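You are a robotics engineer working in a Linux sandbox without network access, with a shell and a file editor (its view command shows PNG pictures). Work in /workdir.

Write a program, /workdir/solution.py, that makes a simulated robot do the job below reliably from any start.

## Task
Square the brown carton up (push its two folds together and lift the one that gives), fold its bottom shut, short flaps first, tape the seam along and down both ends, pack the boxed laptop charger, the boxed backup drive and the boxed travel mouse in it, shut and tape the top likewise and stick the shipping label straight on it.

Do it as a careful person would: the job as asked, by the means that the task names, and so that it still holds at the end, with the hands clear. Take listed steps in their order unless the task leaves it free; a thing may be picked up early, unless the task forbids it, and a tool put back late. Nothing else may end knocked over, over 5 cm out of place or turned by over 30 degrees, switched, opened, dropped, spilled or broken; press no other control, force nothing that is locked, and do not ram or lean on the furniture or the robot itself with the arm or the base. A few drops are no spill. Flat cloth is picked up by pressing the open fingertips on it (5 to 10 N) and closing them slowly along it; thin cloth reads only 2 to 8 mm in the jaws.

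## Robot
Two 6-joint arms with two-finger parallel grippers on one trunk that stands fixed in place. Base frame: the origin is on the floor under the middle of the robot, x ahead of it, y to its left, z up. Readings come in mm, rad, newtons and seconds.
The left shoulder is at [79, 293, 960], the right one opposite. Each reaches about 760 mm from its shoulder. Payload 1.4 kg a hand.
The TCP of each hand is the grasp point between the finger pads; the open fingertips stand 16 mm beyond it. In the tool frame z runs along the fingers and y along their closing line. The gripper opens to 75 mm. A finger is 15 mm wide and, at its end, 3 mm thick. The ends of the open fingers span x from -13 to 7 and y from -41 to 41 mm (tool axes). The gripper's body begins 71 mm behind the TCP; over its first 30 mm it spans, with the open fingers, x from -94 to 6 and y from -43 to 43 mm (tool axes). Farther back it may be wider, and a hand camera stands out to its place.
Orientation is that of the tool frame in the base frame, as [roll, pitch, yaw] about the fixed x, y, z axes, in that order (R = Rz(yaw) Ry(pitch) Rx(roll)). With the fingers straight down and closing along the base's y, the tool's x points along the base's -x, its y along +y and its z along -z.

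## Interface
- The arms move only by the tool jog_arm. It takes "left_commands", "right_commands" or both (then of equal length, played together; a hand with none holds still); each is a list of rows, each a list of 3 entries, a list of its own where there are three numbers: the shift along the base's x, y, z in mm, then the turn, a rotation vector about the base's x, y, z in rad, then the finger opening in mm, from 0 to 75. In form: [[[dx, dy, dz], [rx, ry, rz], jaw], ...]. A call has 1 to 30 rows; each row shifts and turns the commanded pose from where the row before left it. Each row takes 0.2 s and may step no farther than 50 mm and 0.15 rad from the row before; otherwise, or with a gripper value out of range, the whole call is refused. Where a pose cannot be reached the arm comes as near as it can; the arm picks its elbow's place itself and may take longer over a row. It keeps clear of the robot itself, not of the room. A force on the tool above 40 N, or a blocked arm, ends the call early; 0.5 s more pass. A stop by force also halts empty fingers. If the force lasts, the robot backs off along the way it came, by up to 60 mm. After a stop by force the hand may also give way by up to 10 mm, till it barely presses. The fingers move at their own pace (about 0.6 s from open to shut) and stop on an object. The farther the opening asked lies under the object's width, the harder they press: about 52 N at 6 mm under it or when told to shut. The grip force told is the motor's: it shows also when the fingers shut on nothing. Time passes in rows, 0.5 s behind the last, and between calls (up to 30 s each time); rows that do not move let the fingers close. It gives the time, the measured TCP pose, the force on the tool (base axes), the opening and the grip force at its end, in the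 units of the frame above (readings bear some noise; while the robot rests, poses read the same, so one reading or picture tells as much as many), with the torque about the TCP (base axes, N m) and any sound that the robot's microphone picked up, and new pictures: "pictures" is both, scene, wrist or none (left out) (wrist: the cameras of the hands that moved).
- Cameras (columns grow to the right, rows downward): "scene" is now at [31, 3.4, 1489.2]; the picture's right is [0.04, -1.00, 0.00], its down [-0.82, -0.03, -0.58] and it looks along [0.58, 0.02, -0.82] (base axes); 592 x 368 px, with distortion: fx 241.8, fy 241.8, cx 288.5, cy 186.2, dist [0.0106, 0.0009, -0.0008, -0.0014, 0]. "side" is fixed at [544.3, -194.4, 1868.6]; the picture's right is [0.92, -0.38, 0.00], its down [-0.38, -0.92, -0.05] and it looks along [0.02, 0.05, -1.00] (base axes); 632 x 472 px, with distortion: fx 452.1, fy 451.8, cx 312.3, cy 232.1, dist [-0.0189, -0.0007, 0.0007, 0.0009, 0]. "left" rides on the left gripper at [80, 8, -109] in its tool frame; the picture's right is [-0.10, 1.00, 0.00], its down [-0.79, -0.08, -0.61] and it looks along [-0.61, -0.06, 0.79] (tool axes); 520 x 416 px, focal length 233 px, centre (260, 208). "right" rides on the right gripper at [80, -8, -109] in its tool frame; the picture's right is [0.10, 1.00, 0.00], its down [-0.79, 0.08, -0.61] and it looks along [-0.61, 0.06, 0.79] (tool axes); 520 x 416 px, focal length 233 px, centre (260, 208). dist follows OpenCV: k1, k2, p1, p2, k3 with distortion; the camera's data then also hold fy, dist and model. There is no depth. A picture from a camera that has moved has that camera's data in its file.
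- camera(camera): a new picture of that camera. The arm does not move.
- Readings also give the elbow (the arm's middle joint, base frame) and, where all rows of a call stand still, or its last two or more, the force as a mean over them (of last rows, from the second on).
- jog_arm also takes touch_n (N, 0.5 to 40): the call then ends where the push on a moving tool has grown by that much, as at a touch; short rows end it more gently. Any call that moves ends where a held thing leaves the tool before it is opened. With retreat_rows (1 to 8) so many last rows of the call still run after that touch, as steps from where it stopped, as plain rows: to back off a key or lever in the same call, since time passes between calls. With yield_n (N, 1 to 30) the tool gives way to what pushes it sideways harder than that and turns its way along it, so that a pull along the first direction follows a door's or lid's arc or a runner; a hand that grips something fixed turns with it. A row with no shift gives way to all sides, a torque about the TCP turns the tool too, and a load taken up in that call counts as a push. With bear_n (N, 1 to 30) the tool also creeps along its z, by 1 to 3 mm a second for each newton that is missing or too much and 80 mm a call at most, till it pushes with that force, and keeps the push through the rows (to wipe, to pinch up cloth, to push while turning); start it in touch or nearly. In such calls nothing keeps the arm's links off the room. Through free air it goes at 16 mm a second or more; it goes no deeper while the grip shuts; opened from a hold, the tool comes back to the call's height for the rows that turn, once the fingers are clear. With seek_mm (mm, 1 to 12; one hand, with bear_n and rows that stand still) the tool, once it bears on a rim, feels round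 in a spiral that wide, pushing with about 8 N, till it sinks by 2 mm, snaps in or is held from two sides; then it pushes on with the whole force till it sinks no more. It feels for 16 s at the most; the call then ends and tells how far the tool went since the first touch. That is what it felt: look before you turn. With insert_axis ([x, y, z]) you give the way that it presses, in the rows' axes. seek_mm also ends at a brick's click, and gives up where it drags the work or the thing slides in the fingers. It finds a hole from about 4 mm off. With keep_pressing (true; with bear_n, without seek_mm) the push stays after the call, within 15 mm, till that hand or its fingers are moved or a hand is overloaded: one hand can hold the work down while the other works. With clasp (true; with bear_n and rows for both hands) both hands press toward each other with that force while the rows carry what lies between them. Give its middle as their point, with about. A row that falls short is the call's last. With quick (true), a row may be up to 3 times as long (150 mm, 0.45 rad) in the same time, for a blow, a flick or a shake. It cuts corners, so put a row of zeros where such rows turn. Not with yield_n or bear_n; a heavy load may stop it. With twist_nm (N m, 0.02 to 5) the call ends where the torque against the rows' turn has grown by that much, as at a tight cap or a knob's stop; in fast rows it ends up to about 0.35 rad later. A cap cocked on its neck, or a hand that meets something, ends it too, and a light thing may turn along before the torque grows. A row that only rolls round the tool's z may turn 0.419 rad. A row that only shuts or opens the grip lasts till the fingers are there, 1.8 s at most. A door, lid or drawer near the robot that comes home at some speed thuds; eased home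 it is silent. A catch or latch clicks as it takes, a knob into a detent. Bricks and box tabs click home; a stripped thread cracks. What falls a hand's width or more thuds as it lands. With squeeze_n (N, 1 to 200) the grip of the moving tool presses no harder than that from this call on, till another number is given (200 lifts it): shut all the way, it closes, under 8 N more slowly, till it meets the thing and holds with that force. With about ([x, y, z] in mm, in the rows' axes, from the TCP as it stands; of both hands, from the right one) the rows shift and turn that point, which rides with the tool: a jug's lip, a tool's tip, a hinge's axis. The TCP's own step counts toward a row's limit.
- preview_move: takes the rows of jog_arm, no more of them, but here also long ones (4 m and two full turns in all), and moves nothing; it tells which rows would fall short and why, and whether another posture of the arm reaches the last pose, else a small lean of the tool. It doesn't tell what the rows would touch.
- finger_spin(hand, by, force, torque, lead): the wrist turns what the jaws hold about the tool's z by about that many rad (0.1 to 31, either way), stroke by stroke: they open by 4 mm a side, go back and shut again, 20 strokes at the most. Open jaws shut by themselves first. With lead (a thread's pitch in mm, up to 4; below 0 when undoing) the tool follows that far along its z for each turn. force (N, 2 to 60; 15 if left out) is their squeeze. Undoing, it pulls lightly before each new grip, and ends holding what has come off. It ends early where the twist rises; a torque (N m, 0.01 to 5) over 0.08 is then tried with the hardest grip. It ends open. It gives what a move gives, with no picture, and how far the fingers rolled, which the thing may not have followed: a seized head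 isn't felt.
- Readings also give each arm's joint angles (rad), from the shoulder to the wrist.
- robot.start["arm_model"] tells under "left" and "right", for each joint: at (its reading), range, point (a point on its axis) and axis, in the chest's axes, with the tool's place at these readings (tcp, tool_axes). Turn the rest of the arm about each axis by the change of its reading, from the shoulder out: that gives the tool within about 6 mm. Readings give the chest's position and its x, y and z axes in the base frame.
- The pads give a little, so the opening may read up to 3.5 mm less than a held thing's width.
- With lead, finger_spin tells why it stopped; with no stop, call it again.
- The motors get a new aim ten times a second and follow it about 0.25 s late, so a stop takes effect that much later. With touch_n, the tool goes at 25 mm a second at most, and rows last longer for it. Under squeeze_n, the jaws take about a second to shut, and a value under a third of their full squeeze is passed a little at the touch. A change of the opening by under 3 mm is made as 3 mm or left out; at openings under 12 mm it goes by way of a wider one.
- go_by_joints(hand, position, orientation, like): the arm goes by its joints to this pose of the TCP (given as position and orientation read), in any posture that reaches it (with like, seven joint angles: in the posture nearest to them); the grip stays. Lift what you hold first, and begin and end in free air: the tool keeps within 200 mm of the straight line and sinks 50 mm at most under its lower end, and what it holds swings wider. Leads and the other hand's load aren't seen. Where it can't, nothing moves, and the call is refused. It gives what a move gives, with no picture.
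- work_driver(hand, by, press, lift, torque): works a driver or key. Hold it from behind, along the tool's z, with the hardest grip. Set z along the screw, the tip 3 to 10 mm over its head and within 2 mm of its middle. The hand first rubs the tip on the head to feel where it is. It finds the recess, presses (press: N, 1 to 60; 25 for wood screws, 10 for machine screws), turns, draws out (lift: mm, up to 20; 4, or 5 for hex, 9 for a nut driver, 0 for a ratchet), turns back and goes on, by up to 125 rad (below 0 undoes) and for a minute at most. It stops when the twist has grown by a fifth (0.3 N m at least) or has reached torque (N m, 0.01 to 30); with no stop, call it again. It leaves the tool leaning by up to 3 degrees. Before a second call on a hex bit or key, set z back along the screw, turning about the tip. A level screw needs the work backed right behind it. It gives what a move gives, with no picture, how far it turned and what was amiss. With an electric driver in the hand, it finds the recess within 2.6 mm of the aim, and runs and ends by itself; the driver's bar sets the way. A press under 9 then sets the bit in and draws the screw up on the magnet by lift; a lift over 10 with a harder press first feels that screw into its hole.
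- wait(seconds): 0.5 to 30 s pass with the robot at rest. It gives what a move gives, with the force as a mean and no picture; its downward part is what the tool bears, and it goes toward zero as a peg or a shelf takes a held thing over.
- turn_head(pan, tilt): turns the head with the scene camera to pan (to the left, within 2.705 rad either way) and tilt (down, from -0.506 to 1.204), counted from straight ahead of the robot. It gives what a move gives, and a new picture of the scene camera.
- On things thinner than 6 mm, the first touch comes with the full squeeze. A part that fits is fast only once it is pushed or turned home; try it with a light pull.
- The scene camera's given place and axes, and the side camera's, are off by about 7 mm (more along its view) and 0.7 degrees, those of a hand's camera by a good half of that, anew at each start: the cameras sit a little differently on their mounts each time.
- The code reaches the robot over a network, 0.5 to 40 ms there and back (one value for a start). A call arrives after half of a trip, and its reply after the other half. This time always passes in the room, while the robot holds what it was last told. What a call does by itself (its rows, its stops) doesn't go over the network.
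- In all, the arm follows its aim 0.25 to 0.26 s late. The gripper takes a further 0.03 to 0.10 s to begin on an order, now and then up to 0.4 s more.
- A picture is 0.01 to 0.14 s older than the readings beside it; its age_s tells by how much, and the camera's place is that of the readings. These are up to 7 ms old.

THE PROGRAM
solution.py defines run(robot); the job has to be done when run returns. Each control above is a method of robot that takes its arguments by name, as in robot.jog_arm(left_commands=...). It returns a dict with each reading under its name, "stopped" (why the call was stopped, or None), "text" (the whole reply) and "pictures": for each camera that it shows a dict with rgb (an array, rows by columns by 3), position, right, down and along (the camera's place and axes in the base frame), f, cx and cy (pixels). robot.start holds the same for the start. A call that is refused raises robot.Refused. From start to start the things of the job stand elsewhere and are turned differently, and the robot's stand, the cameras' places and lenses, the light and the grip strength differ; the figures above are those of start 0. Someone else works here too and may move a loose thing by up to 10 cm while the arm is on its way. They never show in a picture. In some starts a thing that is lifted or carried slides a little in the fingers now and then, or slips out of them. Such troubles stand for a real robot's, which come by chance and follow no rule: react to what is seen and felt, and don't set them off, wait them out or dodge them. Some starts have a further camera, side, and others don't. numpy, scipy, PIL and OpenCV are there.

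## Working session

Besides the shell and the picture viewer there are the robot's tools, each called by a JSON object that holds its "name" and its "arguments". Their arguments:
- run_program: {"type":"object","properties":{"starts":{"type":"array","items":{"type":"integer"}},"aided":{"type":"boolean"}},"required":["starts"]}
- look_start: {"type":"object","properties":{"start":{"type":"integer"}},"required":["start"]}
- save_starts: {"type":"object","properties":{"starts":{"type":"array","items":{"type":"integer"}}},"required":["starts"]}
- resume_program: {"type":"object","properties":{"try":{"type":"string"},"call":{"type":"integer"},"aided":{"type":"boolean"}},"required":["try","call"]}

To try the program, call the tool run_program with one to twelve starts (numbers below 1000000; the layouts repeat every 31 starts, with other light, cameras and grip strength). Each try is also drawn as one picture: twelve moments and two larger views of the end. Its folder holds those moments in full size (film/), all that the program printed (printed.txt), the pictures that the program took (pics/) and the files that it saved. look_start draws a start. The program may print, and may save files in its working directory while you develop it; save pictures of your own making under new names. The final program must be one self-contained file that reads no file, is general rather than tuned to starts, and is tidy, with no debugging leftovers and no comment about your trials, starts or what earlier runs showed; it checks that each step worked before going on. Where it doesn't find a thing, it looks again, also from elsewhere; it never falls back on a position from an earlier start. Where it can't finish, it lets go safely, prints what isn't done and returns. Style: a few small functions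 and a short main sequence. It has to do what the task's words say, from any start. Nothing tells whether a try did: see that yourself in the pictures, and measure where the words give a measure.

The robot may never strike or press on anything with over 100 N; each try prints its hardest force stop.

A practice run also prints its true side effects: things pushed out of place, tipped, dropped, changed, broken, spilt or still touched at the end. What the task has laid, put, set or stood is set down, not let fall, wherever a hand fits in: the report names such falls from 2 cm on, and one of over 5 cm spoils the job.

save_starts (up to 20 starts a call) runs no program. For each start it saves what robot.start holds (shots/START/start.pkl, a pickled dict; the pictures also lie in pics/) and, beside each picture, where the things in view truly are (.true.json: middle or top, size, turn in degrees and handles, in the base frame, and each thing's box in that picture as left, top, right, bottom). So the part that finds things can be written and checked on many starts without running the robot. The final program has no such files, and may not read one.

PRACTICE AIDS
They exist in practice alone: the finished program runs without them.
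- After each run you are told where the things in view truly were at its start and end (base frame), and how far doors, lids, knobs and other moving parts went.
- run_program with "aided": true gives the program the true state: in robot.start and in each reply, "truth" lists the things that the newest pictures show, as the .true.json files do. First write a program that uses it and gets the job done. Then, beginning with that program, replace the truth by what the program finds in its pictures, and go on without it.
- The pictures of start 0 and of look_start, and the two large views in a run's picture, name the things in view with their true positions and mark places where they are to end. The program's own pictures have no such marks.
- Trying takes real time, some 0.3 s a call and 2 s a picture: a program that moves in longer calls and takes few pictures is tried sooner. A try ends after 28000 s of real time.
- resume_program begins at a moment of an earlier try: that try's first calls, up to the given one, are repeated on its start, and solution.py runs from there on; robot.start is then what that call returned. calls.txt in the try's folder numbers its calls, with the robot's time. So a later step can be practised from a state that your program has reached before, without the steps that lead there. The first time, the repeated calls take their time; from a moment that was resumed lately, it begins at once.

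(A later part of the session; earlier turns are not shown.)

```bash
cd /workdir; cat src/50_survey.py; cat src/30_things.py
```

```text
# ---------------------------------------------------------------- finding things

LOOKOUTS = {
    'left': [[-0.03, 0.17, 2.35, -0.34, 1.0, -1.58], [0.64, 0.64, 1.41, 0.59, 0.81, -1.64],
             [0.65, 1.04, 0.84, 0.46, 1.23, 0.03], [1.21, 0.63, 1.3, 1.11, 2.16, -1.3],
             [0.98, 1.06, 0.77, 0.91, 2.31, -1.88], [1.0, 1.0, 0.81, 1.01, 2.31, 1.01],
             [0.66, 0.42, 1.81, 0.23, 1.72, 1.69], [0.4, -0.5, 2.54, 0.35, 1.58, 0.11],
             [0.03, 0.64, 1.8, 1.19, 0.57, 1.04]],
    'right': [[0.24, 0.37, 1.76, 0.7, 1.55, 0.54], [0.57, 1.12, 0.78, 1.3, 0.82, 0.99],
              [0.09, 0.38, 1.93, 0.4, 0.84, 1.42], [0.79, 0.51, 1.96, -0.41, 2.04, 1.45],
              [-0.49, -0.04, 2.5, -0.18, 1.44, 0.9], [-0.36, -0.24, 2.64, 0.09, 0.91, -0.82],
              [0.2, 0.77, 1.14, 1.11, 0.85, -1.86], [-0.37, 0.2, 1.89, 1.07, 1.54, -1.78],
              [0.94, 0.85, 1.26, 0.44, 2.17, -1.37]]}


def look_around(bot):
    """Pictures from the head, and from each hand in postures that span its joints."""
    bot.travel(left=REST, right=REST)
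    views = [bot.snap('scene')]
    for hand in HANDS:
        for joints in LOOKOUTS[hand]:
            bot.travel(**{hand: np.array(joints)})
            views.append(bot.snap(hand))
        bot.travel(**{hand: REST})
    return views


ROUGHLY = (40, 28, 20, 14)
SOUGHT = {
    'mat': (mat_shape, range(-45, 45, 3)),
    'carton': (flat_shape, range(-150, 30, 3)),
    'gun': (gun_shape, range(-180, 180, 6)),
    'feeder': (feeder_shape, range(-174, 0, 6)),
    **{name: (partial(item_shape, name), range(0, 180, 6)) for name in ITEMS}}


def find(bot, views, name, least=0.35):
    """Search the pictures for a thing, and believe it to be where it shows best; tells whether it does show."""
    pose, score = search(views, *SOUGHT[name])
    bot.note('find', name, pose, round(score, 2))
    if score > least:
        bot.belief.set(name, pose, [10, 10, 6], SOUGHT[name][0])
    return score > least


def front_edge(view):
    """The inward normal and the offset of the bench's front edge."""
    grid = bench_grid(0, 5)[18:80, 80:210]
    votes = sum(view.sample(view.masks[colour], grid) for colour in ('bench', 'mat', 'card')).ravel() - 0.5
    options = []
    for heading in range(-60, 61):
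        depths = grid.reshape(-1, 3) @ level(heading)
        order = np.argsort(-depths)
        sums = np.cumsum(votes[order])
        options.append((sums.max(), heading, depths[order][sums.argmax()]))
    _, heading, offset = max(options)
    return level(heading), offset + 9


def inboard(bot, pose, margin):
    """The pose, moved ahead if need be to lie a margin behind the bench's edge."""
    normal, offset = bot.edge
    return pose + max(0, offset + margin - on_bench(pose) @ normal) / normal[0] * X


def survey(bot):
    views = look_around(bot)
    for camera in CAMERAS:
        bot.bench_colours[camera] = np.median([v.bench_colour() for v in views if v.camera == camera], 0)
    for view in views:
        view.classify(bot.bench_colours[view.camera])
    if not any([find(bot, views[:1], name, 0.1) for name in ('mat', 'carton')]):
        raise Trouble('the bench is not in sight')
    refine(bot.belief, views, (32, 24, 16, 10, 6), rough=True)
    missing = [name for name in SOUGHT if name not in bot.belief.slots and not find(bot, views, name)]
    refine(bot.belief, views, (12, 8, 6, 4, 4))
    bot.edge = front_edge(views[0])
    bot.note('edge', round(heading_of(bot.edge[0])), round(bot.edge[1]), 'errs', bot.errs())
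    for name in missing:
        seek(bot, name)
    bot.fixtures = [(*faces(leaflet_space(bot.belief, bot.edge[0])), False)]


def seek(bot, name, hands=HANDS):
    """Look for a loose thing from the head, and from the free hands over one part of the bench after another."""
    near = on_bench(bot.belief[name] if name in bot.belief.slots else bot.where(hands[0]).point)
    spots = [near] + [on_bench((480, y)) for y in (-500, -170, 160)]
    for hand in hands:
        go(bot, hand, REST)
        bot.anchor(hand)
    views = [bot.snap('scene')]
    for spot in spots:
        hand = min(hands, key=lambda hand: np.linalg.norm(spot - shoulder(hand)))
        if succeeds(look_at, bot, hand, spot):
            views.append(bot.snap(hand))
            go(bot, hand, REST)
        if find(bot, views, name):
            refine(bot.belief, views, (14, 9, 6, 4), ['mat', name])
            return
    raise Trouble(f'the {name} is not to be found')


def look_at(bot, hand, target):
    go(bot, hand, choose(bot, hand, pointing_at(hand, target, 260), [obstacles(bot)], [bot.where(other_hand(hand))])[0])


def refit(bot, views, name, reaches, names=None, least=0.13):
    """Fit a thing to some views, roughly first if only some things count; if it then shows badly, search for it."""
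    pose, before = bot.belief[name], deepcopy(bot.belief)
    if names:
        refine(bot.belief, views, ROUGHLY, [name], rough=True)
    if refine(bot.belief, views, reaches, names)[name] > least:
        return

    def hull(place):
        solids = before.shapes[name](np.r_[place, pose[3:]])
        corners = np.vstack([solid.corners for solid in solids])
        return [Solid(solids[0].colour, np.vstack([corners, corners * [1, 1, 0] + BENCH * Z]))]
    for view in views:
        view.place(before)
    bot.belief = deepcopy(before)
    bot.belief.mean[before.slots[name][:3]] = search(views, hull, pose[2] + np.arange(-60, 61, 4))[0]
    bot.belief.loosen(name, np.pad([15, 15, 8], (0, len(pose) - 3)))
    bot.note('RELOCATE', pose, bot.belief[name])
    refine(bot.belief, views, ROUGHLY, [name], rough=True)
    if refine(bot.belief, views, reaches, names)[name] < 0.3:
        bot.belief = before


def watch_carton(bot, slack):
    """Look at the carton from the head and from both hands."""
    bot.belief.loosen('carton', slack)
    for hand in HANDS:
        go(bot, hand, REST)
    views = [bot.snap('scene')]
    for hand in HANDS:
        look_at(bot, hand, on_bench(bot.belief['carton'], 90))
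    refit(bot, views + [bot.snap(hand) for hand in HANDS], 'carton', (10, 6, 4, 4), ['mat', 'carton'], 0.28)


def glance(bot, cameras, name, slack, reaches=(16, 10, 6, 4)):
    """Correct the belief about a thing that may have moved by about slack, by pictures from where the hands are."""
    bot.belief.loosen(name, slack)
    refit(bot, [bot.snap(camera) for camera in cameras], name, reaches)


def confirm(bot, name, hand):
    """Make sure that a loose thing is still where it was, and correct the belief."""
    views, before = [bot.snap(camera) for camera in ('scene', hand)], bot.belief[name]
    pose, score = search(views, *SOUGHT[name], before)
    bot.note('confirm', name, round(score, 2), before, pose)
    if score < 0.25 or np.hypot(*(pose - before)[:2]) > 18 or abs(wrap(pose[2] - before[2], 180)) > 14:
        raise Trouble(f'the {name} has been moved')
    bot.belief.loosen(name, [4, 4, 3])
    refine(bot.belief, views, (14, 9, 6, 4))


def let_go(bot, hand):
    """Lower what the hand holds till it rests, open the fingers, and draw back."""
    bot.aims[hand] = bot.where(hand)
    if bot.loads[hand].weight and bot.gap(hand) > 8:
        for _ in range(40):
            if (not succeeds(partial(bot.move, 5, **{hand: bot.shifted(hand, -15 * Z)}))
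                    or bot.where(hand).point[2] > bot.aims[hand].point[2] + 14):
                break
    bot.loads[hand], bot.aims[hand] = Load(), bot.where(hand)
    if bot.aims[hand].point[2] < BENCH + 300:
        succeeds(bot.grip, hand, min(75, bot.gap(hand) + 15))
        succeeds(partial(bot.move, 15, **{hand: slid_off(bot.shifted(hand, 15 * Z))}))


def recover(bot, name, hands):
    for hand in hands:
        let_go(bot, hand)
    seek(bot, name, hands)


def persist(bot, name, hands, step, *arguments, tries=4):
    """Do a step with a loose thing; after a trouble let go, look for the thing, and try again."""
    for _ in range(tries - 1):
        try:
            return step(bot, *arguments)
        except Trouble as trouble:
            bot.note('RETRY', name, trouble)
            recover(bot, name, hands)
    return step(bot, *arguments)


# ---------------------------------------------------------------- the things' shapes

ITEMS = {'charger': ('blue', 120, 55, 34), 'drive': ('green', 100, 52, 24), 'mouse': ('orange', 95, 56, 36)}
LONG, SHORT, FLAP, BOARD = 210.0, 150.0, 76.0, 3.5
WALL = 91.0
UPSIDE_DOWN, UPRIGHT = WALL + FLAP, WALL + BOARD


def placed(pose):
    """Origin on the bench and the two level axes of a pose [x, y, turn, ...]."""
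    return on_bench(pose), level(pose[2]), level(pose[2] + 90)


def mat_shape(pose):
    origin, u, v = placed(pose)
    return [slab('mat', origin, 179.7 * u, 179.7 * v, 0.1 * Z)]


def leaflet_space(belief, back):
    """Where the leaflet leans on its stand, just behind the mat and the flat carton."""
    mat, side = on_bench(belief['mat']), np.cross(Z, back)
    foot = 32 + max(((solid.corners - mat) @ back).max() for name in ('mat', 'carton') for solid in belief.solids(name))
    return slab('white', mat + (foot + 58) * back - 20 * side, 58 * back, 230 * side, 275 * Z + 90 * back)


def item_shape(name, pose):
    colour, length, width, height = ITEMS[name]
    origin, u, v = placed(pose)
    return [slab(colour, origin, (length - 0.7) / 2 * u, (width - 0.7) / 2 * v, (height - 0.5) * Z)]


def creases(pose):
    """The four creases of the lying carton [x, y, turn, opening]: the low fold first, the high third."""
    origin, u, _ = placed(pose)
    low, up = origin - LONG / 2 * u + BOARD * Z, SHORT * mix(u, Z, pose[3])
    return [low, low + LONG * u, low + LONG * u + up, low + up]


def tube_shape(pose):
    """The carton lying on a long wall; its bottom flaps point toward -v."""
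    v, corners, solids = placed(pose)[2], creases(pose), []
    for k, (a, b) in enumerate(zip(corners, corners[1:] + corners[:1])):
        along, half = unit(b - a), WALL / 2 - 4 * (k % 2)
        skin = BOARD * np.cross(v, along)
        solids.append(slab('card', (a + b) / 2, (b - a) / 2, half * v, skin))
        solids.append(slab('card', (a + b) / 2, (b - a) / 2 - 3 * along, (half + FLAP) * v, skin))
    return solids


def flat_shape(pose):
    return tube_shape([*pose[:3], 2])


def hinges(rim, pose):
    """Middle, half length and inward direction of the upper hinges of the standing carton.

    The pose is [x, y, turn, skew, then the four flaps' angles]; turn is the heading of its
    left end, and the hinges come in the order left, right, near, far.
    """
    middle, along, across = on_bench(pose, rim), level(pose[2]), level(pose[2] - 90 + pose[3])
    ends = [(middle + side * (LONG + BOARD) / 2 * along - 4 * Z, SHORT / 2 * across, side * np.cross(across, Z))
            for side in (1, -1)]
    return ends + [(middle - side * (SHORT + BOARD) / 2 * across, LONG / 2 * along, side * np.cross(along, Z))
                   for side in (1, -1)]


def box_shape(rim, pose):
    solids = []
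    for (middle, half, inward), angle in zip(hinges(rim, pose), pose[4:]):
        drop, flap = (middle[2] - BENCH) / 2 * Z, FLAP / 2 * mix(Z, inward, angle)
        skin = BOARD * mix(-inward, Z, angle)
        solids.append(slab('card', middle - drop + BOARD / 2 * inward, half, drop, -BOARD * inward))
        solids.append(slab('card', middle + flap - skin / 2, half - 3 * unit(half), flap, skin))
    return solids


def gun_shape(pose):
    """The tape gun on its side, about the roll's middle; u runs from the handle to the roller."""
    origin, u, v = placed(pose)
    ring = np.array([mix(u, v, angle) for angle in range(0, 360, 20)])
    return [prism('orange', origin + 4 * Z + 54 * ring, 50 * Z), prism('red', origin + 53 * Z + 38.3 * ring, 2 * Z),
            slab('red', origin - 127 * u - 26.5 * v + 14 * Z, 64 * u, 10.5 * v, 30 * Z)]


def feeder_shape(pose):
    """The label feeder and the label on it, about the label's middle; u runs across the label."""
    origin, u, v = placed(pose)
    return [slab('dark', origin + 26 * v, 60 * u, 59 * v, 74 * Z),
            slab('white', origin + 75 * Z, 38.5 * u, 57.5 * v, 0.1 * Z)]
```

```bash
cd /workdir; cat src/10_base.py src/40_arms.py src/45_plan.py
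```

```text
"""Square up a flat carton, shut and tape its bottom, pack it, shut and tape its top, label it.

Lengths are in mm, forces in N, angles in degrees (joint angles and rotation vectors in rad).
"""
import re
from collections import namedtuple
from contextlib import suppress
from copy import deepcopy
from functools import cache, partial
from itertools import cycle, groupby, product

import cv2
import numpy as np
from scipy.ndimage import binary_fill_holes
from scipy.spatial.distance import cdist
from scipy.spatial.transform import Rotation

X, Y, Z = np.eye(3)
ZERO = np.zeros(3)
HANDS = ('left', 'right')
CAMERAS = ('scene', *HANDS)
BENCH, ROOM_LEFT = 740.0, 480.0


class Trouble(Exception):
    """A step did not work."""


def succeeds(step, *arguments):
    try:
        step(*arguments)
    except Trouble:
        return False
    return True


# ---------------------------------------------------------------- geometry

def unit(v):
    return np.asarray(v, float) / np.linalg.norm(v)


def rot(vector):
    return cv2.Rodrigues(np.asarray(vector, float))[0]


def rotvec(matrix):
    return Rotation.from_matrix(matrix).as_rotvec()


def turn(axis, degrees):
    return rot(np.asarray(axis) * np.radians(degrees))


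def mix(a, b, degrees):
    """Direction a, swung by an angle toward the perpendicular direction b."""
    return a * np.cos(np.radians(degrees)) + b * np.sin(np.radians(degrees))


def level(heading):
    return mix(X, Y, heading)


def heading_of(v):
    return np.degrees(np.arctan2(v[1], v[0]))


def wrap(degrees, period=360):
    return (degrees + period / 2) % period - period / 2


def on_bench(p, height=0.0):
    return np.array([p[0], p[1], BENCH + height])


def frame(fingers, camera_side):
    """Tool frame with the fingers along one direction and the camera toward another."""
    z = unit(fingers)
    x = unit(camera_side - z * (z @ camera_side))
    return np.column_stack([x, np.cross(z, x), z])


def reaching(heading, slope, roll=0.0):
    """Tool frame whose fingers point along a heading and down by a slope, camera below."""
    ahead = level(heading)
    return frame(mix(ahead, -Z, slope), mix(-Z, -ahead, slope)) @ turn(Z, roll)


# ---------------------------------------------------------------- the arms' build

JOINT_MIN = np.array([-2.583, -1.536, 0.035, -1.536, 0.035, -2.059])
JOINT_MAX = np.array([3.019, 2.059, 3.054, 1.536, 3.107, 2.059])
JOINT_SWEEP = np.array([450, 300, 300, 250, 200, 100])
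STIFFNESS = np.array([330e3, 400e3, 280e3, 14e3, 12e3, 10e3])
LINKS = np.array([[0, 0, 0], [20, 0, 0], [20, 0, 264], [265, 0, 324], [339, 0, 324],
                  [374.3, 0, 324], [505.3, 0, 280.0]])
LINK_WEIGHTS, FLEX = [0, 0, 12, 5, 4.5, 8, 3], 1.05e-6
SIDE = {'left': 1, 'right': -1}
TIP = np.array([-3, 0, 16.0])


def shoulder(hand):
    return np.array([60, 300 * SIDE[hand], 960.0])


def forward(hand, joints):
    """Points on the six joint axes and the TCP, the tool frame, and the axes."""
    side = SIDE[hand]
    points = LINKS + shoulder(hand)
    axes = np.array([-side * Z, Y, Y, Y, side * Z, -side * X])
    tool = np.column_stack([-Z, Y, X])
    for j, angle in enumerate(joints - np.array([0, 0, np.pi / 2, 0, np.pi / 2, 0])):
        step = rot(axes[j] * angle)
        points[j + 1:] = points[j] + (points[j + 1:] - points[j]) @ step.T
        axes[j + 1:] = axes[j + 1:] @ step.T
        tool = step @ tool
    return points, tool, axes


def inverse(hand, tcp, tool):
    """Joint angles for a pose, and the room (degrees, or mm / 2 of reach) left to the limits."""
    side = SIDE[hand]
    wrist = tcp - tool @ [44, 0, 166.3] - shoulder(hand)
    swing = np.arctan2(wrist[1], wrist[0])
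    local = rot(-swing * Z) @ tool
    pitch = np.arctan2(-local[2, 2], local[0, 2])
    pitch += 2 * np.pi * (pitch < -2)
    yaw = np.arcsin(np.clip(local[1, 2], -1, 1))
    out = np.hypot(wrist[0], wrist[1]) - 20 - 74 * np.cos(pitch)
    up = wrist[2] + 74 * np.sin(pitch)
    upper, fore, span = 264, np.hypot(245, 60), np.hypot(out, up)
    bend = np.arccos(np.clip((span ** 2 + upper ** 2 - fore ** 2) / (2 * span * upper), -1, 0.996))
    lift = np.arctan2(out, up) - bend
    dip = np.arctan2(upper * np.cos(lift) - up, out - upper * np.sin(lift)) + np.arctan2(60, 245)
    rest = (rot(pitch * Y) @ rot(yaw * Z)).T @ local
    joints = np.array([-side * swing, lift, dip - lift + np.pi / 2, pitch - dip,
                       np.pi / 2 + side * yaw, -side * np.arctan2(rest[2, 1], rest[1, 1])])
    room = np.degrees(min((joints - JOINT_MIN).min(), (JOINT_MAX - joints).min()))
    return joints, min(room, (upper + fore - span) / 2)


def droop(hand, joints):
    """How far the links bend under their own weight, as joint angles."""
    points, _, axes = forward(hand, joints)
    moments = np.cross(points[None] - points[:6, None], -Z) * np.triu([LINK_WEIGHTS] * 6)[..., None]
    return FLEX * (axes * moments.sum(1)).sum(1)


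def true_arm(hand, joints, errors):
    """Like forward, for an arm whose errors are six joint offsets and a shift."""
    points, tool, axes = forward(hand, joints + errors[:6] + droop(hand, joints))
    return points + errors[6:9], tool, axes


# ---------------------------------------------------------------- moving the arms

Aim = namedtuple('Aim', 'point tool jaw force at', defaults=(None, ZERO, TIP))
Aim.__doc__ = 'The tool point at goes to point and exerts force there; jaw None leaves the grip.'
Load = namedtuple('Load', 'weight middle bulk', defaults=(0.0, ZERO, ZERO[None]))
Load.__doc__ = 'What a hand holds: its weight, its middle and points that outline it, in the tool frame.'
GIVE, GENTLY = np.r_[[0.28] * 3, [0.03] * 3], {'touch_n': 14}
REST = np.array([0.0, -0.3, 1.35, 0.55, 1.57, 0.0])


def tcp_of(aim):
    return aim.point - aim.tool @ aim.at


def aim_of(hand, joints):
    points, tool, _ = forward(hand, joints)
    return Aim(points[-1] + tool @ TIP, tool)


def backed(aim, distance, jaw=None):
    return aim._replace(point=aim.point - distance * aim.tool[:, 2], jaw=jaw)


def between(a, b, share):
    start = tcp_of(a) + a.tool @ b.at
    return Aim(start + share * (b.point - start), rot(share * rotvec(b.tool @ a.tool.T)) @ a.tool,
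               b.jaw, a.force + share * (b.force - a.force), b.at)


class Bot:
    """The robot, with its arms' errors taken out as far as the pictures have shown them."""

    def __init__(self, robot):
        self.robot, self.reply, self.rested, self.belief = robot, robot.start, None, Belief()
        self.belief.set('scene', 0, HEAD_SIGMA)
        self.mounts, self.sent, self.aims, self.bench_colours = {}, {}, {}, {}
        self.jaws, self.heard, self.homes, self.edge = dict.fromkeys(HANDS, 75.0), [], {}, None
        self.loads, self.adrift, self.fixtures = dict.fromkeys(HANDS, Load()), set(), []
        for hand in HANDS:
            self.belief.set(hand, 0, ARM_SIGMA)
            self.take_up(hand)
            self.aims[hand] = self.where(hand)
            (tcp, tool), (eye, axes) = self.sent[hand], camera_pose(robot.start['pictures'][hand])
            self.mounts[hand] = tool.T @ (eye - tcp), tool.T @ axes

    def take_up(self, hand):
        """Note that the hand's commanded pose is now the measured one."""
        self.sent[hand] = (np.array(self.reply[hand + '_position'], float),
                           Rotation.from_euler('xyz', self.reply[hand + '_orientation']).as_matrix())

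    def anchor(self, hand):
        """Command the hand's present goal anew as an absolute pose; it has to be in free air."""
        tcp, tool = self.sent[hand]
        with suppress(self.robot.Refused):
            self.reply = self.robot.go_by_joints(
                hand=hand, position=tcp.tolist(), orientation=Rotation.from_matrix(tool).as_euler('xyz').tolist(),
                like=list(self.reply[hand + '_joint angles']))
            self.adrift.discard(hand)

    def readings(self, hand):
        return np.delete(self.reply[hand + '_joint angles'], 2)

    def joints(self, hand):
        """The joint readings, less what the links give under load."""
        return self.readings(hand) - GIVE * (inverse(hand, *self.sent[hand])[0] - self.readings(hand))

    def where(self, hand, at=TIP):
        points, tool, _ = true_arm(hand, self.joints(hand), self.belief[hand])
        return Aim(points[-1] + tool @ at, tool, at=at)

    def gap(self, hand):
        return self.reply[hand + '_finger_gap']

    def force(self, hand):
        return np.array(self.reply.get(hand + '_mean force', self.reply[hand + '_contact_force']))

    def shifted(self, hand, shift=ZERO, **changes):
        return self.aims[hand]._replace(point=self.aims[hand].point + shift, **{'jaw': None, **changes})

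    def command(self, hand, aim):
        """The joint command that brings the true tool to the aim, bearing its force and load."""
        errors = self.belief[hand]
        joints = inverse(hand, tcp_of(aim) - errors[6:9], aim.tool)[0]
        points, _, axes = forward(hand, joints)
        weight, middle, _ = self.loads[hand]
        moments = (np.cross(aim.point - points[:6], aim.force)
                   + np.cross(tcp_of(aim) + aim.tool @ middle - points[:6], weight * Z))
        bearing = (1 + GIVE) * (axes * moments).sum(1) / STIFFNESS
        return joints - errors[:6] - droop(hand, joints) + bearing

    def move(self, speed=25, swing=0.11, hold=1, options={}, **paths):
        """Move the named hands in step, on straight lines through an aim or a list of aims."""
        paths = {hand: path if isinstance(path, list) else [path] for hand, path in paths.items()}
        stages = []
        for goals in zip(*paths.values()):
            legs = [(hand, self.aims[hand], goal) for hand, goal in zip(paths, goals)]
            count = int(max(max(np.linalg.norm(b.point - between(a, b, 0).point) / speed,
                                np.linalg.norm(rotvec(b.tool @ a.tool.T)) / swing,
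                                np.linalg.norm(b.force - a.force) / 4) for _, a, b in legs) + 0.999) or 1
            stages += [{hand: (self.command(hand, between(a, b, (k + 1) / count)), b.jaw) for hand, a, b in legs}
                       for k in range(count)]
            self.aims.update(zip(paths, goals))
        self.play(stages, hold, **options)

    def arrive(self, hand, aim, speed=10):
        """Move to an aim, and lead the command on by what the joints' friction has left; gives that lead."""
        self.move(speed, options=GENTLY, **{hand: aim})
        lead = np.clip(0.8 * (aim.point - self.where(hand, aim.at).point), -8, 8)
        if np.linalg.norm(lead) > 2:
            self.move(options=GENTLY, **{hand: self.shifted(hand, lead)})
        return lead

    def follow(self, hand, aims):
        """Push through some aims, leading the command on where the hand lags sideways; gives its last miss."""
        lead = ZERO
        for aim in aims:
            self.move(10, **{hand: aim._replace(point=aim.point + lead)})
            miss = self.where(hand, aim.at).point - aim.point
            lead = np.clip(lead - 0.6 * miss * [1, 1, 0], -12, 12)
        return miss

    def travel(self, hold=1, **goals):
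        """Move the named hands through free air by their joints, to aims or joint angles."""
        legs = {}
        for hand, goal in goals.items():
            goal = goal if isinstance(goal, Aim) else aim_of(hand, goal)
            legs[hand] = inverse(hand, *self.sent[hand])[0], self.command(hand, goal), goal.jaw
            self.aims[hand] = goal
        count = int(max(abs(b - a) @ [9, 6, 6, 5, 5, 4] for a, b, _ in legs.values()) * 0.8) + 2
        shares = (1 - np.cos(np.pi * np.arange(1, count + 1) / count)) / 4 + np.arange(1, count + 1) / count / 2
        self.play([{hand: (a + share * (b - a), jaw) for hand, (a, b, jaw) in legs.items()} for share in shares], hold)

    def grip(self, hand, jaw, squeeze=200):
        self.move(hold=3 if squeeze == 200 else 7, options={'squeeze_n': squeeze}, **{hand: self.shifted(hand, jaw=jaw)})
        return self.gap(hand)

    def rows_to(self, stage):
        """The rows that lead each hand on to a joint command and an opening."""
        changes = {}
        for hand, (joints, jaw) in stage.items():
            points, tool, _ = forward(hand, np.clip(joints, JOINT_MIN + 0.005, JOINT_MAX - 0.005))
            changes[hand] = points[-1] - self.sent[hand][0], rotvec(tool @ self.sent[hand][1].T)
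            self.sent[hand] = points[-1], tool
            self.jaws[hand] = self.jaws[hand] if jaw is None else float(jaw)
        parts = int(max(max(np.linalg.norm(shift) / 49, np.linalg.norm(spin) / 0.147)
                        for shift, spin in changes.values())) + 1
        return [{hand: [(shift / parts).tolist(), (spin / parts).tolist(), self.jaws[hand]]
                 for hand, (shift, spin) in changes.items()}] * parts

    def play(self, stages, hold, **options):
        """Send stages of joint commands.

        A call that is cut short is a trouble, unless open jaws only lost touch or a pose was just out of reach.
        """
        rows = [(k, row) for k, stage in enumerate(stages + stages[-1:] * hold) for row in self.rows_to(stage)]
        for first in range(0, len(rows), 30):
            commands = {hand + '_commands': [row[hand] for _, row in rows[first:first + 30]] for hand in stages[0]}
            self.reply = self.robot.jog_arm(pictures='none', **options, **commands)
            stop, text = self.reply['stopped'], self.reply['text']
            self.heard += re.findall(r'\w+', ' '.join(re.findall(r'heard: (.*)', text)))
            if not stop and 'out of reach' not in text:
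                continue
            halted = HANDS if stop else stages[0]
            for hand in halted:
                self.take_up(hand)
            self.adrift.update(() if stop else halted)
            lost = re.search(r'row (\d+) \((\w+) hand\): the held thing left', stop or '')
            short = re.search(r'row (\d+): [^;]*; short by ([\d.]+) mm', text)
            if lost and self.jaws[lost[2]] > 0:
                self.note('harmless', stop)
                kept = {hand: (self.command(hand, self.aims[hand]), None) for hand in halted}
                done = min(rows[first + int(lost[1]) - 1][0], len(stages) - 1)
                return self.play([kept | stage for stage in stages[done:]], hold, **options)
            if short and not stop and float(short[2]) < 25:
                self.note('SHORT', short[0])
                left = stages[rows[first + int(short[1]) - 1][0] + 1:]
                return left and self.play(left, hold, **options)
            self.aims |= {hand: self.where(hand) for hand in halted}
            raise Trouble(stop or 'a pose is out of reach')

    def snap(self, camera):
        """A view from a camera, once the soft joints have come to rest."""
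        if self.reply is not self.rested:
            self.reply = self.rested = self.robot.wait(seconds=0.8)
        picture = self.robot.camera(camera=camera)['pictures'][camera]
        if camera == 'scene':
            view = View(camera, picture)
        else:
            view = View(camera, picture, self.joints(camera), self.mounts[camera])
        view.place(self.belief)
        for hand in set(HANDS) - {camera}:
            view.hide(balls(hand, self.where(hand), self.gap(hand))[0], RADII)
        if camera in self.bench_colours:
            view.classify(self.bench_colours[camera])
        return view


# ---------------------------------------------------------------- keeping clear

HAND_BALLS = np.array(
    [[x, side * y, 16 - 87 * t, 3 + 2 * t, side] for t in np.linspace(0.15, 1, 6) for side in (1, -1)
     for x in np.linspace(-9 - 81 * t, 3, 2 + int(4 * t)) for y in {2 + 3 * t, min(27 * t, 20)}]
    + [[x, y, z, 10, 0] for x in range(-84, 0, 20) for y in (-33, 0, 33) for z in (-81, -93)]
    + [[x, y, -72, 2, 0] for x in (-93, 5) for y in range(-42, 43, 21)]
    + [[x, 58 * side, -88, 10, -side] for x in (-84, -60) for side in (1, -1)]
    + [[-44, 0, z, 31, 0] for z in (-115, -140, -166)]
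    + [[x, 0, -126, 6, 0] for x in range(0, 61, 15)] + [[86, 0, -124, 17, 0]], float)
RADII = np.r_[HAND_BALLS[:, 3], [28] * 2, [38, 42], [36] * 12]
BERTHS = np.r_[np.maximum(HAND_BALLS[:, 3] + 4, 1.65 * HAND_BALLS[:, 3] - 1), 36, 36, 50, 46, 46, 46, 50, 56, 70, 90, 112,
               112, 90, 80, 80, 80]
FROM_TIP = np.r_[np.clip((TIP[2] - HAND_BALLS[:, 2]) / 100, 0.15, 1), [1] * 16]
FURNITURE = [(Z[None], BENCH, True), (-Y[None], -ROOM_LEFT, False),
             (*faces(slab('dark', np.array([40, 0, 770]), 138 * X, 448 * Y, 96 * Z)), False),
             (*faces(slab('dark', np.array([10, 0, 860]), 70 * X, 70 * Y, 700 * Z)), False)]


def balls(hand, aim, jaw):
    """Centres of balls that fill the hand and the arm, and the room to the joints' limits."""
    joints, room = inverse(hand, tcp_of(aim), aim.tool)
    points, _, axes = forward(hand, joints)
    local = HAND_BALLS[:, :3] + HAND_BALLS[:, 4:] * jaw / 2 * Y
    motor = points[4] + 0.19 * (points[3] - points[4]) + np.outer([52, 76], SIDE[hand] * axes[4])
    return np.vstack([tcp_of(aim) + local @ aim.tool.T, motor, np.linspace(points[4], points[3], 2),
                      np.linspace(points[3], points[2], 7), np.linspace(points[2], points[1], 5)]), room


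def obstacles(bot, ignore=(), touched=()):
    """The faces of the things' solids, and whether the fingertips are meant to touch them."""
    return bot.fixtures + [(*faces(solid), name in touched) for name in bot.belief.shapes if name not in ('mat', *ignore)
                           for solid in bot.belief.solids(name)]


def gap_round(centres, walls, other):
    """The least clearance of an arm's balls from obstacles and from the other arm's balls."""
    gaps = []
    for normals, offsets, touched in walls + FURNITURE:
        gap = (centres @ normals.T - offsets).max(1) - RADII
        gaps.append((gap + 2) / FROM_TIP if touched else gap)
    if other is not None:
        gaps.append((cdist(centres, other[0]) - BERTHS).min(1) - BERTHS)
    return np.min(gaps)


def ease(hand, aim, jaw, walls, other=None):
    """How freely the hand stands there: the least of its clearance (mm) and its joints' room."""
    centres, room = balls(hand, aim, jaw)
    return min(2 * room, gap_round(centres, walls, other))


def clearance(points, walls):
    return min((points @ normals.T - offsets).max(1).min() for normals, offsets, _ in walls)


def edge_points(solids):
    return np.vstack([row for solid in solids for row in np.linspace(solid.corners, np.roll(solid.corners, 1, 0), 9)])


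def other_hand(hand):
    return HANDS[hand == 'left']


def best_of(options, scores, enough=np.inf):
    """The option whose least score is the highest, or the first that has enough; and that score."""
    best, highest = None, -np.inf
    for option in options:
        least = enough
        for score in scores(option):
            least = min(least, score)
            if least <= highest:
                break
        else:
            best, highest = option, least
        if highest >= enough:
            break
    return best, highest


def choose(bot, hand, plans, scenes, beside=(None,), enough=25, needed=-8):
    """The plan (a list of aims) whose tightest aim is the easiest; earlier plans win ties.

    scenes are the obstacles, and beside the other hand's aims, at each step of a plan.
    """
    mate = other_hand(hand)
    others = [aim and balls(mate, aim, bot.jaws[mate] if aim.jaw is None else aim.jaw) for aim in beside]

    def eases(plan):
        jaw = bot.jaws[hand]
        yield from (2 * inverse(hand, tcp_of(aim), aim.tool)[1] for aim in plan)
        for aim, walls, other in zip(plan, cycle(scenes), cycle(others)):
            jaw = jaw if aim.jaw is None else aim.jaw
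            yield ease(hand, aim, jaw, walls, other)
    best, least = best_of(plans, eases, enough)
    bot.note('ease', hand, round(least), describe(best[0].tool))
    if least < needed:
        raise Trouble(f'the {hand} hand finds no room')
    return best


TOOLS = [reaching(heading, slope, roll) for slope in (60, 70, 50, 80, 40, 30, 20)
         for heading in range(-140, 141, 20) for roll in range(-180, 180, 30)]


def ways_between(hand, start, end):
    """Lists of joint angles to pass between two postures, the shortest first."""
    def above(joints):
        points, tool, _ = forward(hand, joints)
        lifted = [inverse(hand, points[-1] + up * Z - back * tool[:, 2], tool)[0]
                  for up, back in ((80, 0), (50, 60), (150, 30), (0, 60))]
        return [[], *([np.clip(q, JOINT_MIN + 0.1, JOINT_MAX - 0.1)] for q in lifted)]
    middles = [[], [(start + end) / 2 + [0, -0.3, -0.1, 0.2, 0, 0]], [(start + end) / 4 + REST / 2], [REST],
               [np.r_[q[0], REST[1:3], q[3:]] for q in (start, end)]]
    return sorted((a + b + c for a, b, c in product(above(start), middles, above(end))), key=len)


def go(bot, hand, goal):
    """Travel through free air to an aim or to joint angles, by the simplest way that is clear."""
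    goal = goal if isinstance(goal, Aim) else aim_of(hand, goal)
    start, end = bot.joints(hand), inverse(hand, tcp_of(goal), goal.tool)[0]
    walls, mate, jaw = obstacles(bot), other_hand(hand), bot.jaws[hand] if goal.jaw is None else goal.jaw
    other = balls(mate, bot.where(mate), bot.jaws[mate])

    def free(joints):
        aim = aim_of(hand, joints)
        return min(gap_round(balls(hand, aim, jaw)[0], walls, other),
                   clearance(tcp_of(aim) + bot.loads[hand].bulk @ aim.tool.T, walls + FURNITURE))
    ends = [(joints, free(joints)) for joints in (start, end)]

    @cache
    def spare(a, b):
        stops = np.linspace(a, b, int(abs(np.subtract(a, b)) @ JOINT_SWEEP / 25) + 3)[1:]
        return min(free(q) - min(20, *(gap + abs(q - there) @ JOINT_SWEEP / 12 for there, gap in ends)) for q in stops)

    def spares(way):
        stops = [tuple(q) for q in (start, *way, end)]
        return map(spare, stops, stops[1:])
    best, least = best_of(ways_between(hand, start, end), spares, -2)
    if least < -2: bot.note('way', hand, len(best), round(least), [round(gap) for _, gap in ends])  # DEV
    for joints in best:
        bot.travel(hold=0, **{hand: joints})
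    bot.travel(**{hand: goal})
    if hand in bot.adrift or np.linalg.norm(bot.where(hand, goal.at).point - goal.point) > 14:
        bot.note('ANCHOR', hand, bot.where(hand, goal.at).point - goal.point)
        bot.anchor(hand)


def pointing_at(hand, target, distance):
    """Aims from which the hand's camera has the target in the free half of its picture."""
    straight = heading_of(target - shoulder(hand))
    for slope in (55, 45, 65, 35):
        for heading in straight - SIDE[hand] * np.array([25, 10, 40, -5]):
            tool = reaching(heading, slope)
            yield [Aim(target - tool @ [10, 0, distance], tool, 75)]
```

```bash
cd /workdir; cat src/66_tape.py src/90_main.py; cat tools/sol
```

```text
# ---------------------------------------------------------------- taping

END_WALL, TAPE_DOWN = LONG / 2 + BOARD + 12, -47.0
ROLLER_PUSH, WALL_HOLD = 6.0, 27.0


def roller_aim(bot, along, height, tilt, force=ZERO):
    """The gun upright over the seam, its roller's axis so far along the carton and over its top.

    At tilt 0 the gun points straight down; with a negative tilt its handle leads the way.
    """
    pose = bot.belief['carton']
    ahead = level(pose[2])
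    x, y = mix(-Z, ahead, tilt), mix(-ahead, -Z, tilt)
    point = on_bench(pose, rim(bot) + BOARD / 2 + height) + along * ahead
    return Aim(point, np.column_stack([x, y, np.cross(x, y)]) @ WORK_GRASP, None, force, WORK_GRASP.T @ (ROLLER - HANDLE))


def gun_tilt(along, height):
    return np.interp(along, [-100, 0, 100], [18 if height < 0 else 10, 0, -57])


def gun_walls(aim):
    """The held gun as obstacles."""
    axes = aim.tool @ WORK_GRASP.T
    parts = [(np.mean(part, 1), np.ptp(part, 1) / 2) for part in GUN_PARTS]
    return [(*faces(slab('red', tcp_of(aim) + axes @ (middle - HANDLE - half * Z), *(axes * half * [1, 1, 2]).T)), False)
            for middle, half in parts]


class Roller:
    """Steers the gun's roller over the carton; lead makes up for the arm's lag, shift for the carton's place."""

    def __init__(self, bot):
        self.bot, self.shift, self.lead = bot, ZERO, ZERO

    def aim(self, along, height, tilt, force):
        aim = roller_aim(self.bot, along, height, tilt, force)
        return aim._replace(point=aim.point + self.shift + self.lead)

    def to(self, along, height, out=ZERO, push=ROLLER_PUSH, within=20):
        """Bring the roller to a place; out is the normal of the face that it presses on."""
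        bot = self.bot
        for _ in range(6):
            self.lead = self.lead - (self.lead @ out) * out
            aim = self.aim(along, height, gun_tilt(along, height), -push * out)
            bot.move(6, right=aim)
            miss = bot.where('right', aim.at).point - aim.point + self.lead
            m = level(bot.belief['carton'][2]); F = np.array([m, np.cross(m, Z), Z])  # DEV
            bot.note(along, height, 'miss', *[np.round(F @ v).astype(int) for v in (miss, self.lead, self.shift, bot.force('right'))])
            if abs(miss @ out) > 14 or np.linalg.norm(miss) > 30:
                break
            self.shift = self.shift + 0.7 * (miss @ out) * out
            self.lead = np.clip(self.lead - 0.6 * miss, -25, 25)
            if np.linalg.norm(miss) < within:
                return
        raise Trouble('the roller has left its track')

    def lay(self, places, out, rips, ease_off=True):
        """Roll through places on a face; the tape is heard to rip off its roll as it sticks."""
        self.bot.heard.clear()
        for place, push in [(places[0], 3), *product(places, [ROLLER_PUSH])] + [(places[-1], 3)] * ease_off:
            self.to(*place, out, push)
        self.bot.note('heard', self.bot.heard)
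        if self.bot.heard.count('rip') < rips:
            raise Trouble('the tape does not stick')

    def cut(self, out):
        """Tilt the gun on the far end till its blade parts the tape."""
        self.bot.heard.clear()
        for tilt in (-50, -44, -39, -35, -31):
            self.bot.move(6, right=self.aim(END_WALL, TAPE_DOWN, tilt, -ROLLER_PUSH * out))
            if 'snap' in self.bot.heard:
                self.bot.move(10, right=[self.aim(END_WALL + off, TAPE_DOWN, tilt, ZERO) for off, tilt in ((8, tilt), (30, -57))])
                return
        raise Trouble('the tape is not cut')


def hold_beside_seam(bot):
    """Move the left hand off the seam, to press on the far flap out of the gun's way."""
    heading = bot.belief['carton'][2]
    passes = [roller_aim(bot, along, 13, gun_tilt(along, 13)) for along in (-30, 20, 60, 100)]
    passes += [roller_aim(bot, END_WALL + off, height, tilt) for off, height, tilt in
               ((0, 0, -57), (0, TAPE_DOWN, -57), (0, TAPE_DOWN, -35), (30, TAPE_DOWN, -57))]
    spots = (Aim(on_flap(bot, FAR, 90, 18, along, 2), reaching(heading - off, slope, roll), 0)
             for along in (35, 55, 15) for slope in (40, 30, 50) for off in (220, 210, 230, 200, 190) for roll in (-45, -90, 0))
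    spot = choose(bot, 'left', ([spot] * len(passes) for spot in spots),
                  [scene_with(bot, {}, range(4)) + gun_walls(aim) for aim in passes], passes, 14)[0]
    withdraw(bot, 'left')
    bot.move(left=[spot._replace(point=spot.point + 70 * Z), spot._replace(point=spot.point + 10 * Z)])
    bot.move(5, left=spot)
    bear_down(bot, 10)


def bear_down(bot, force):
    bot.move(left=bot.shifted('left', force=-force * Z))


def gun_gate(bot):
    """The gun upright off the carton's right end, and joint angles that have it swung aside from there."""
    aim = roller_aim(bot, -170, 30, 0)
    return aim, inverse('right', tcp_of(aim), aim.tool)[0] - [0.35, 0, 0, 0, 0, 0]


def bring_gun(bot):
    fetch_gun(bot)
    bot.move(right=bot.shifted('right', 75 * Z))
    gate, aside = gun_gate(bot)
    bot.travel(hold=0, right=aside)
    bot.travel(right=gate)


def put_gun_by(bot):
    """Lift the gun over the carton and lay it down again."""
    park, above = inboard(bot, PARKING, 85), BENCH + rim(bot) + 60 - bot.aims['right'].point[2]
    bot.move(right=[bot.shifted('right', above * Z, force=ZERO), roller_aim(bot, 0, 75, -10), roller_aim(bot, -150, 70, -5)])
    bot.travel(hold=0, right=gun_gate(bot)[1])
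    bot.travel(right=gun_aim(park, WORK_GRASP, 120))
    lay_gun(bot, WORK_GRASP, park)


def run_tape(bot):
    """While the left hand holds the long flaps, tape up the right end, along the seam and down the left end."""
    along, roller = level(bot.belief['carton'][2]), Roller(bot)
    bot.move(15, right=[roller_aim(bot, -END_WALL - off, TAPE_DOWN, 18) for off in (28, 8)])
    bear_down(bot, WALL_HOLD)
    roller.to(-END_WALL - 6, TAPE_DOWN, within=5)
    roller.lay([(-END_WALL, height) for height in np.linspace(TAPE_DOWN, -13, 5)], -along, 2)
    roller.to(-END_WALL - 1, 8)
    bear_down(bot, 12)
    check_carton(bot)
    roller.shift = ZERO
    roller.to(-END_WALL + 5, 18, within=5)
    roller.to(-97, 18, within=6)
    roller.lead = roller.lead - (roller.lead @ along) * along
    roller.lay([(place, 13) for place in range(-95, -30, 10)], Z, 2)
    hold_beside_seam(bot)
    roller.lay([(place, 13) for place in range(-30, 91, 10)], Z, 4, ease_off=False)
    if all(succeeds(roller.to, 100, 13, Z, push) for push in (ROLLER_PUSH, 3)):
        roller.to(104, 17)
        roller.to(END_WALL - 2, 14, within=4)
    roller.to(END_WALL + 5, -4, within=4)
    bear_down(bot, WALL_HOLD)
    roller.lay([(END_WALL, height) for height in np.linspace(-10, TAPE_DOWN, 5)], along, 2)
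    roller.cut(along)


def tape_seam(bot):
    persist(bot, 'gun', ['right'], bring_gun)
    try:
        run_tape(bot)
    finally:
        withdraw(bot, 'left')
        go(bot, 'left', REST)
        if not succeeds(put_gun_by, bot):
            recover(bot, 'gun', ['right'])
    watch_carton(bot, [8, 8, 4, 1, 1, 1, 1, 1])


# ---------------------------------------------------------------- the job

STEPS = [('find the things', survey),
         ('square the carton up', square_up),
         ('stand it bottom up', stand_tube),
         ('fold the short bottom flaps', shut_short_flaps),
         ('fold the long bottom flaps', shut_long_flaps),
         ('tape the bottom', tape_seam),
         ('turn the carton over', turn_over),
         ('pack it', pack_all),
         ('fold the short top flaps', shut_short_flaps),
         ('fold the long top flaps', shut_long_flaps),
         ('tape the top', tape_seam),
         ('stick the label on', label_carton),
         ('put the tape gun back', lambda bot: persist(bot, 'gun', ['right'], return_gun))]


def run(robot):
    bot = Bot(robot)
    for done, (_, step) in enumerate(STEPS):
        try:
            step(bot)
        except Trouble as trouble:
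            for hand in HANDS:
                succeeds(let_go, bot, hand)
            print(f'Stopped: {trouble}. Not done:', ', '.join(words for words, _ in STEPS[done:]))
            return
#!/bin/bash
# tools/sol < body  -> solution.py
cd /workdir; { echo "import sys; sys.path.insert(0,'/workdir/tools')"; echo "from kit import *"; echo "@guard"; echo "def run(b):"; sed 's/^/    /'; } > solution.py; python3 tools/build.py; python3 -m py_compile solution.py build/job.py
```

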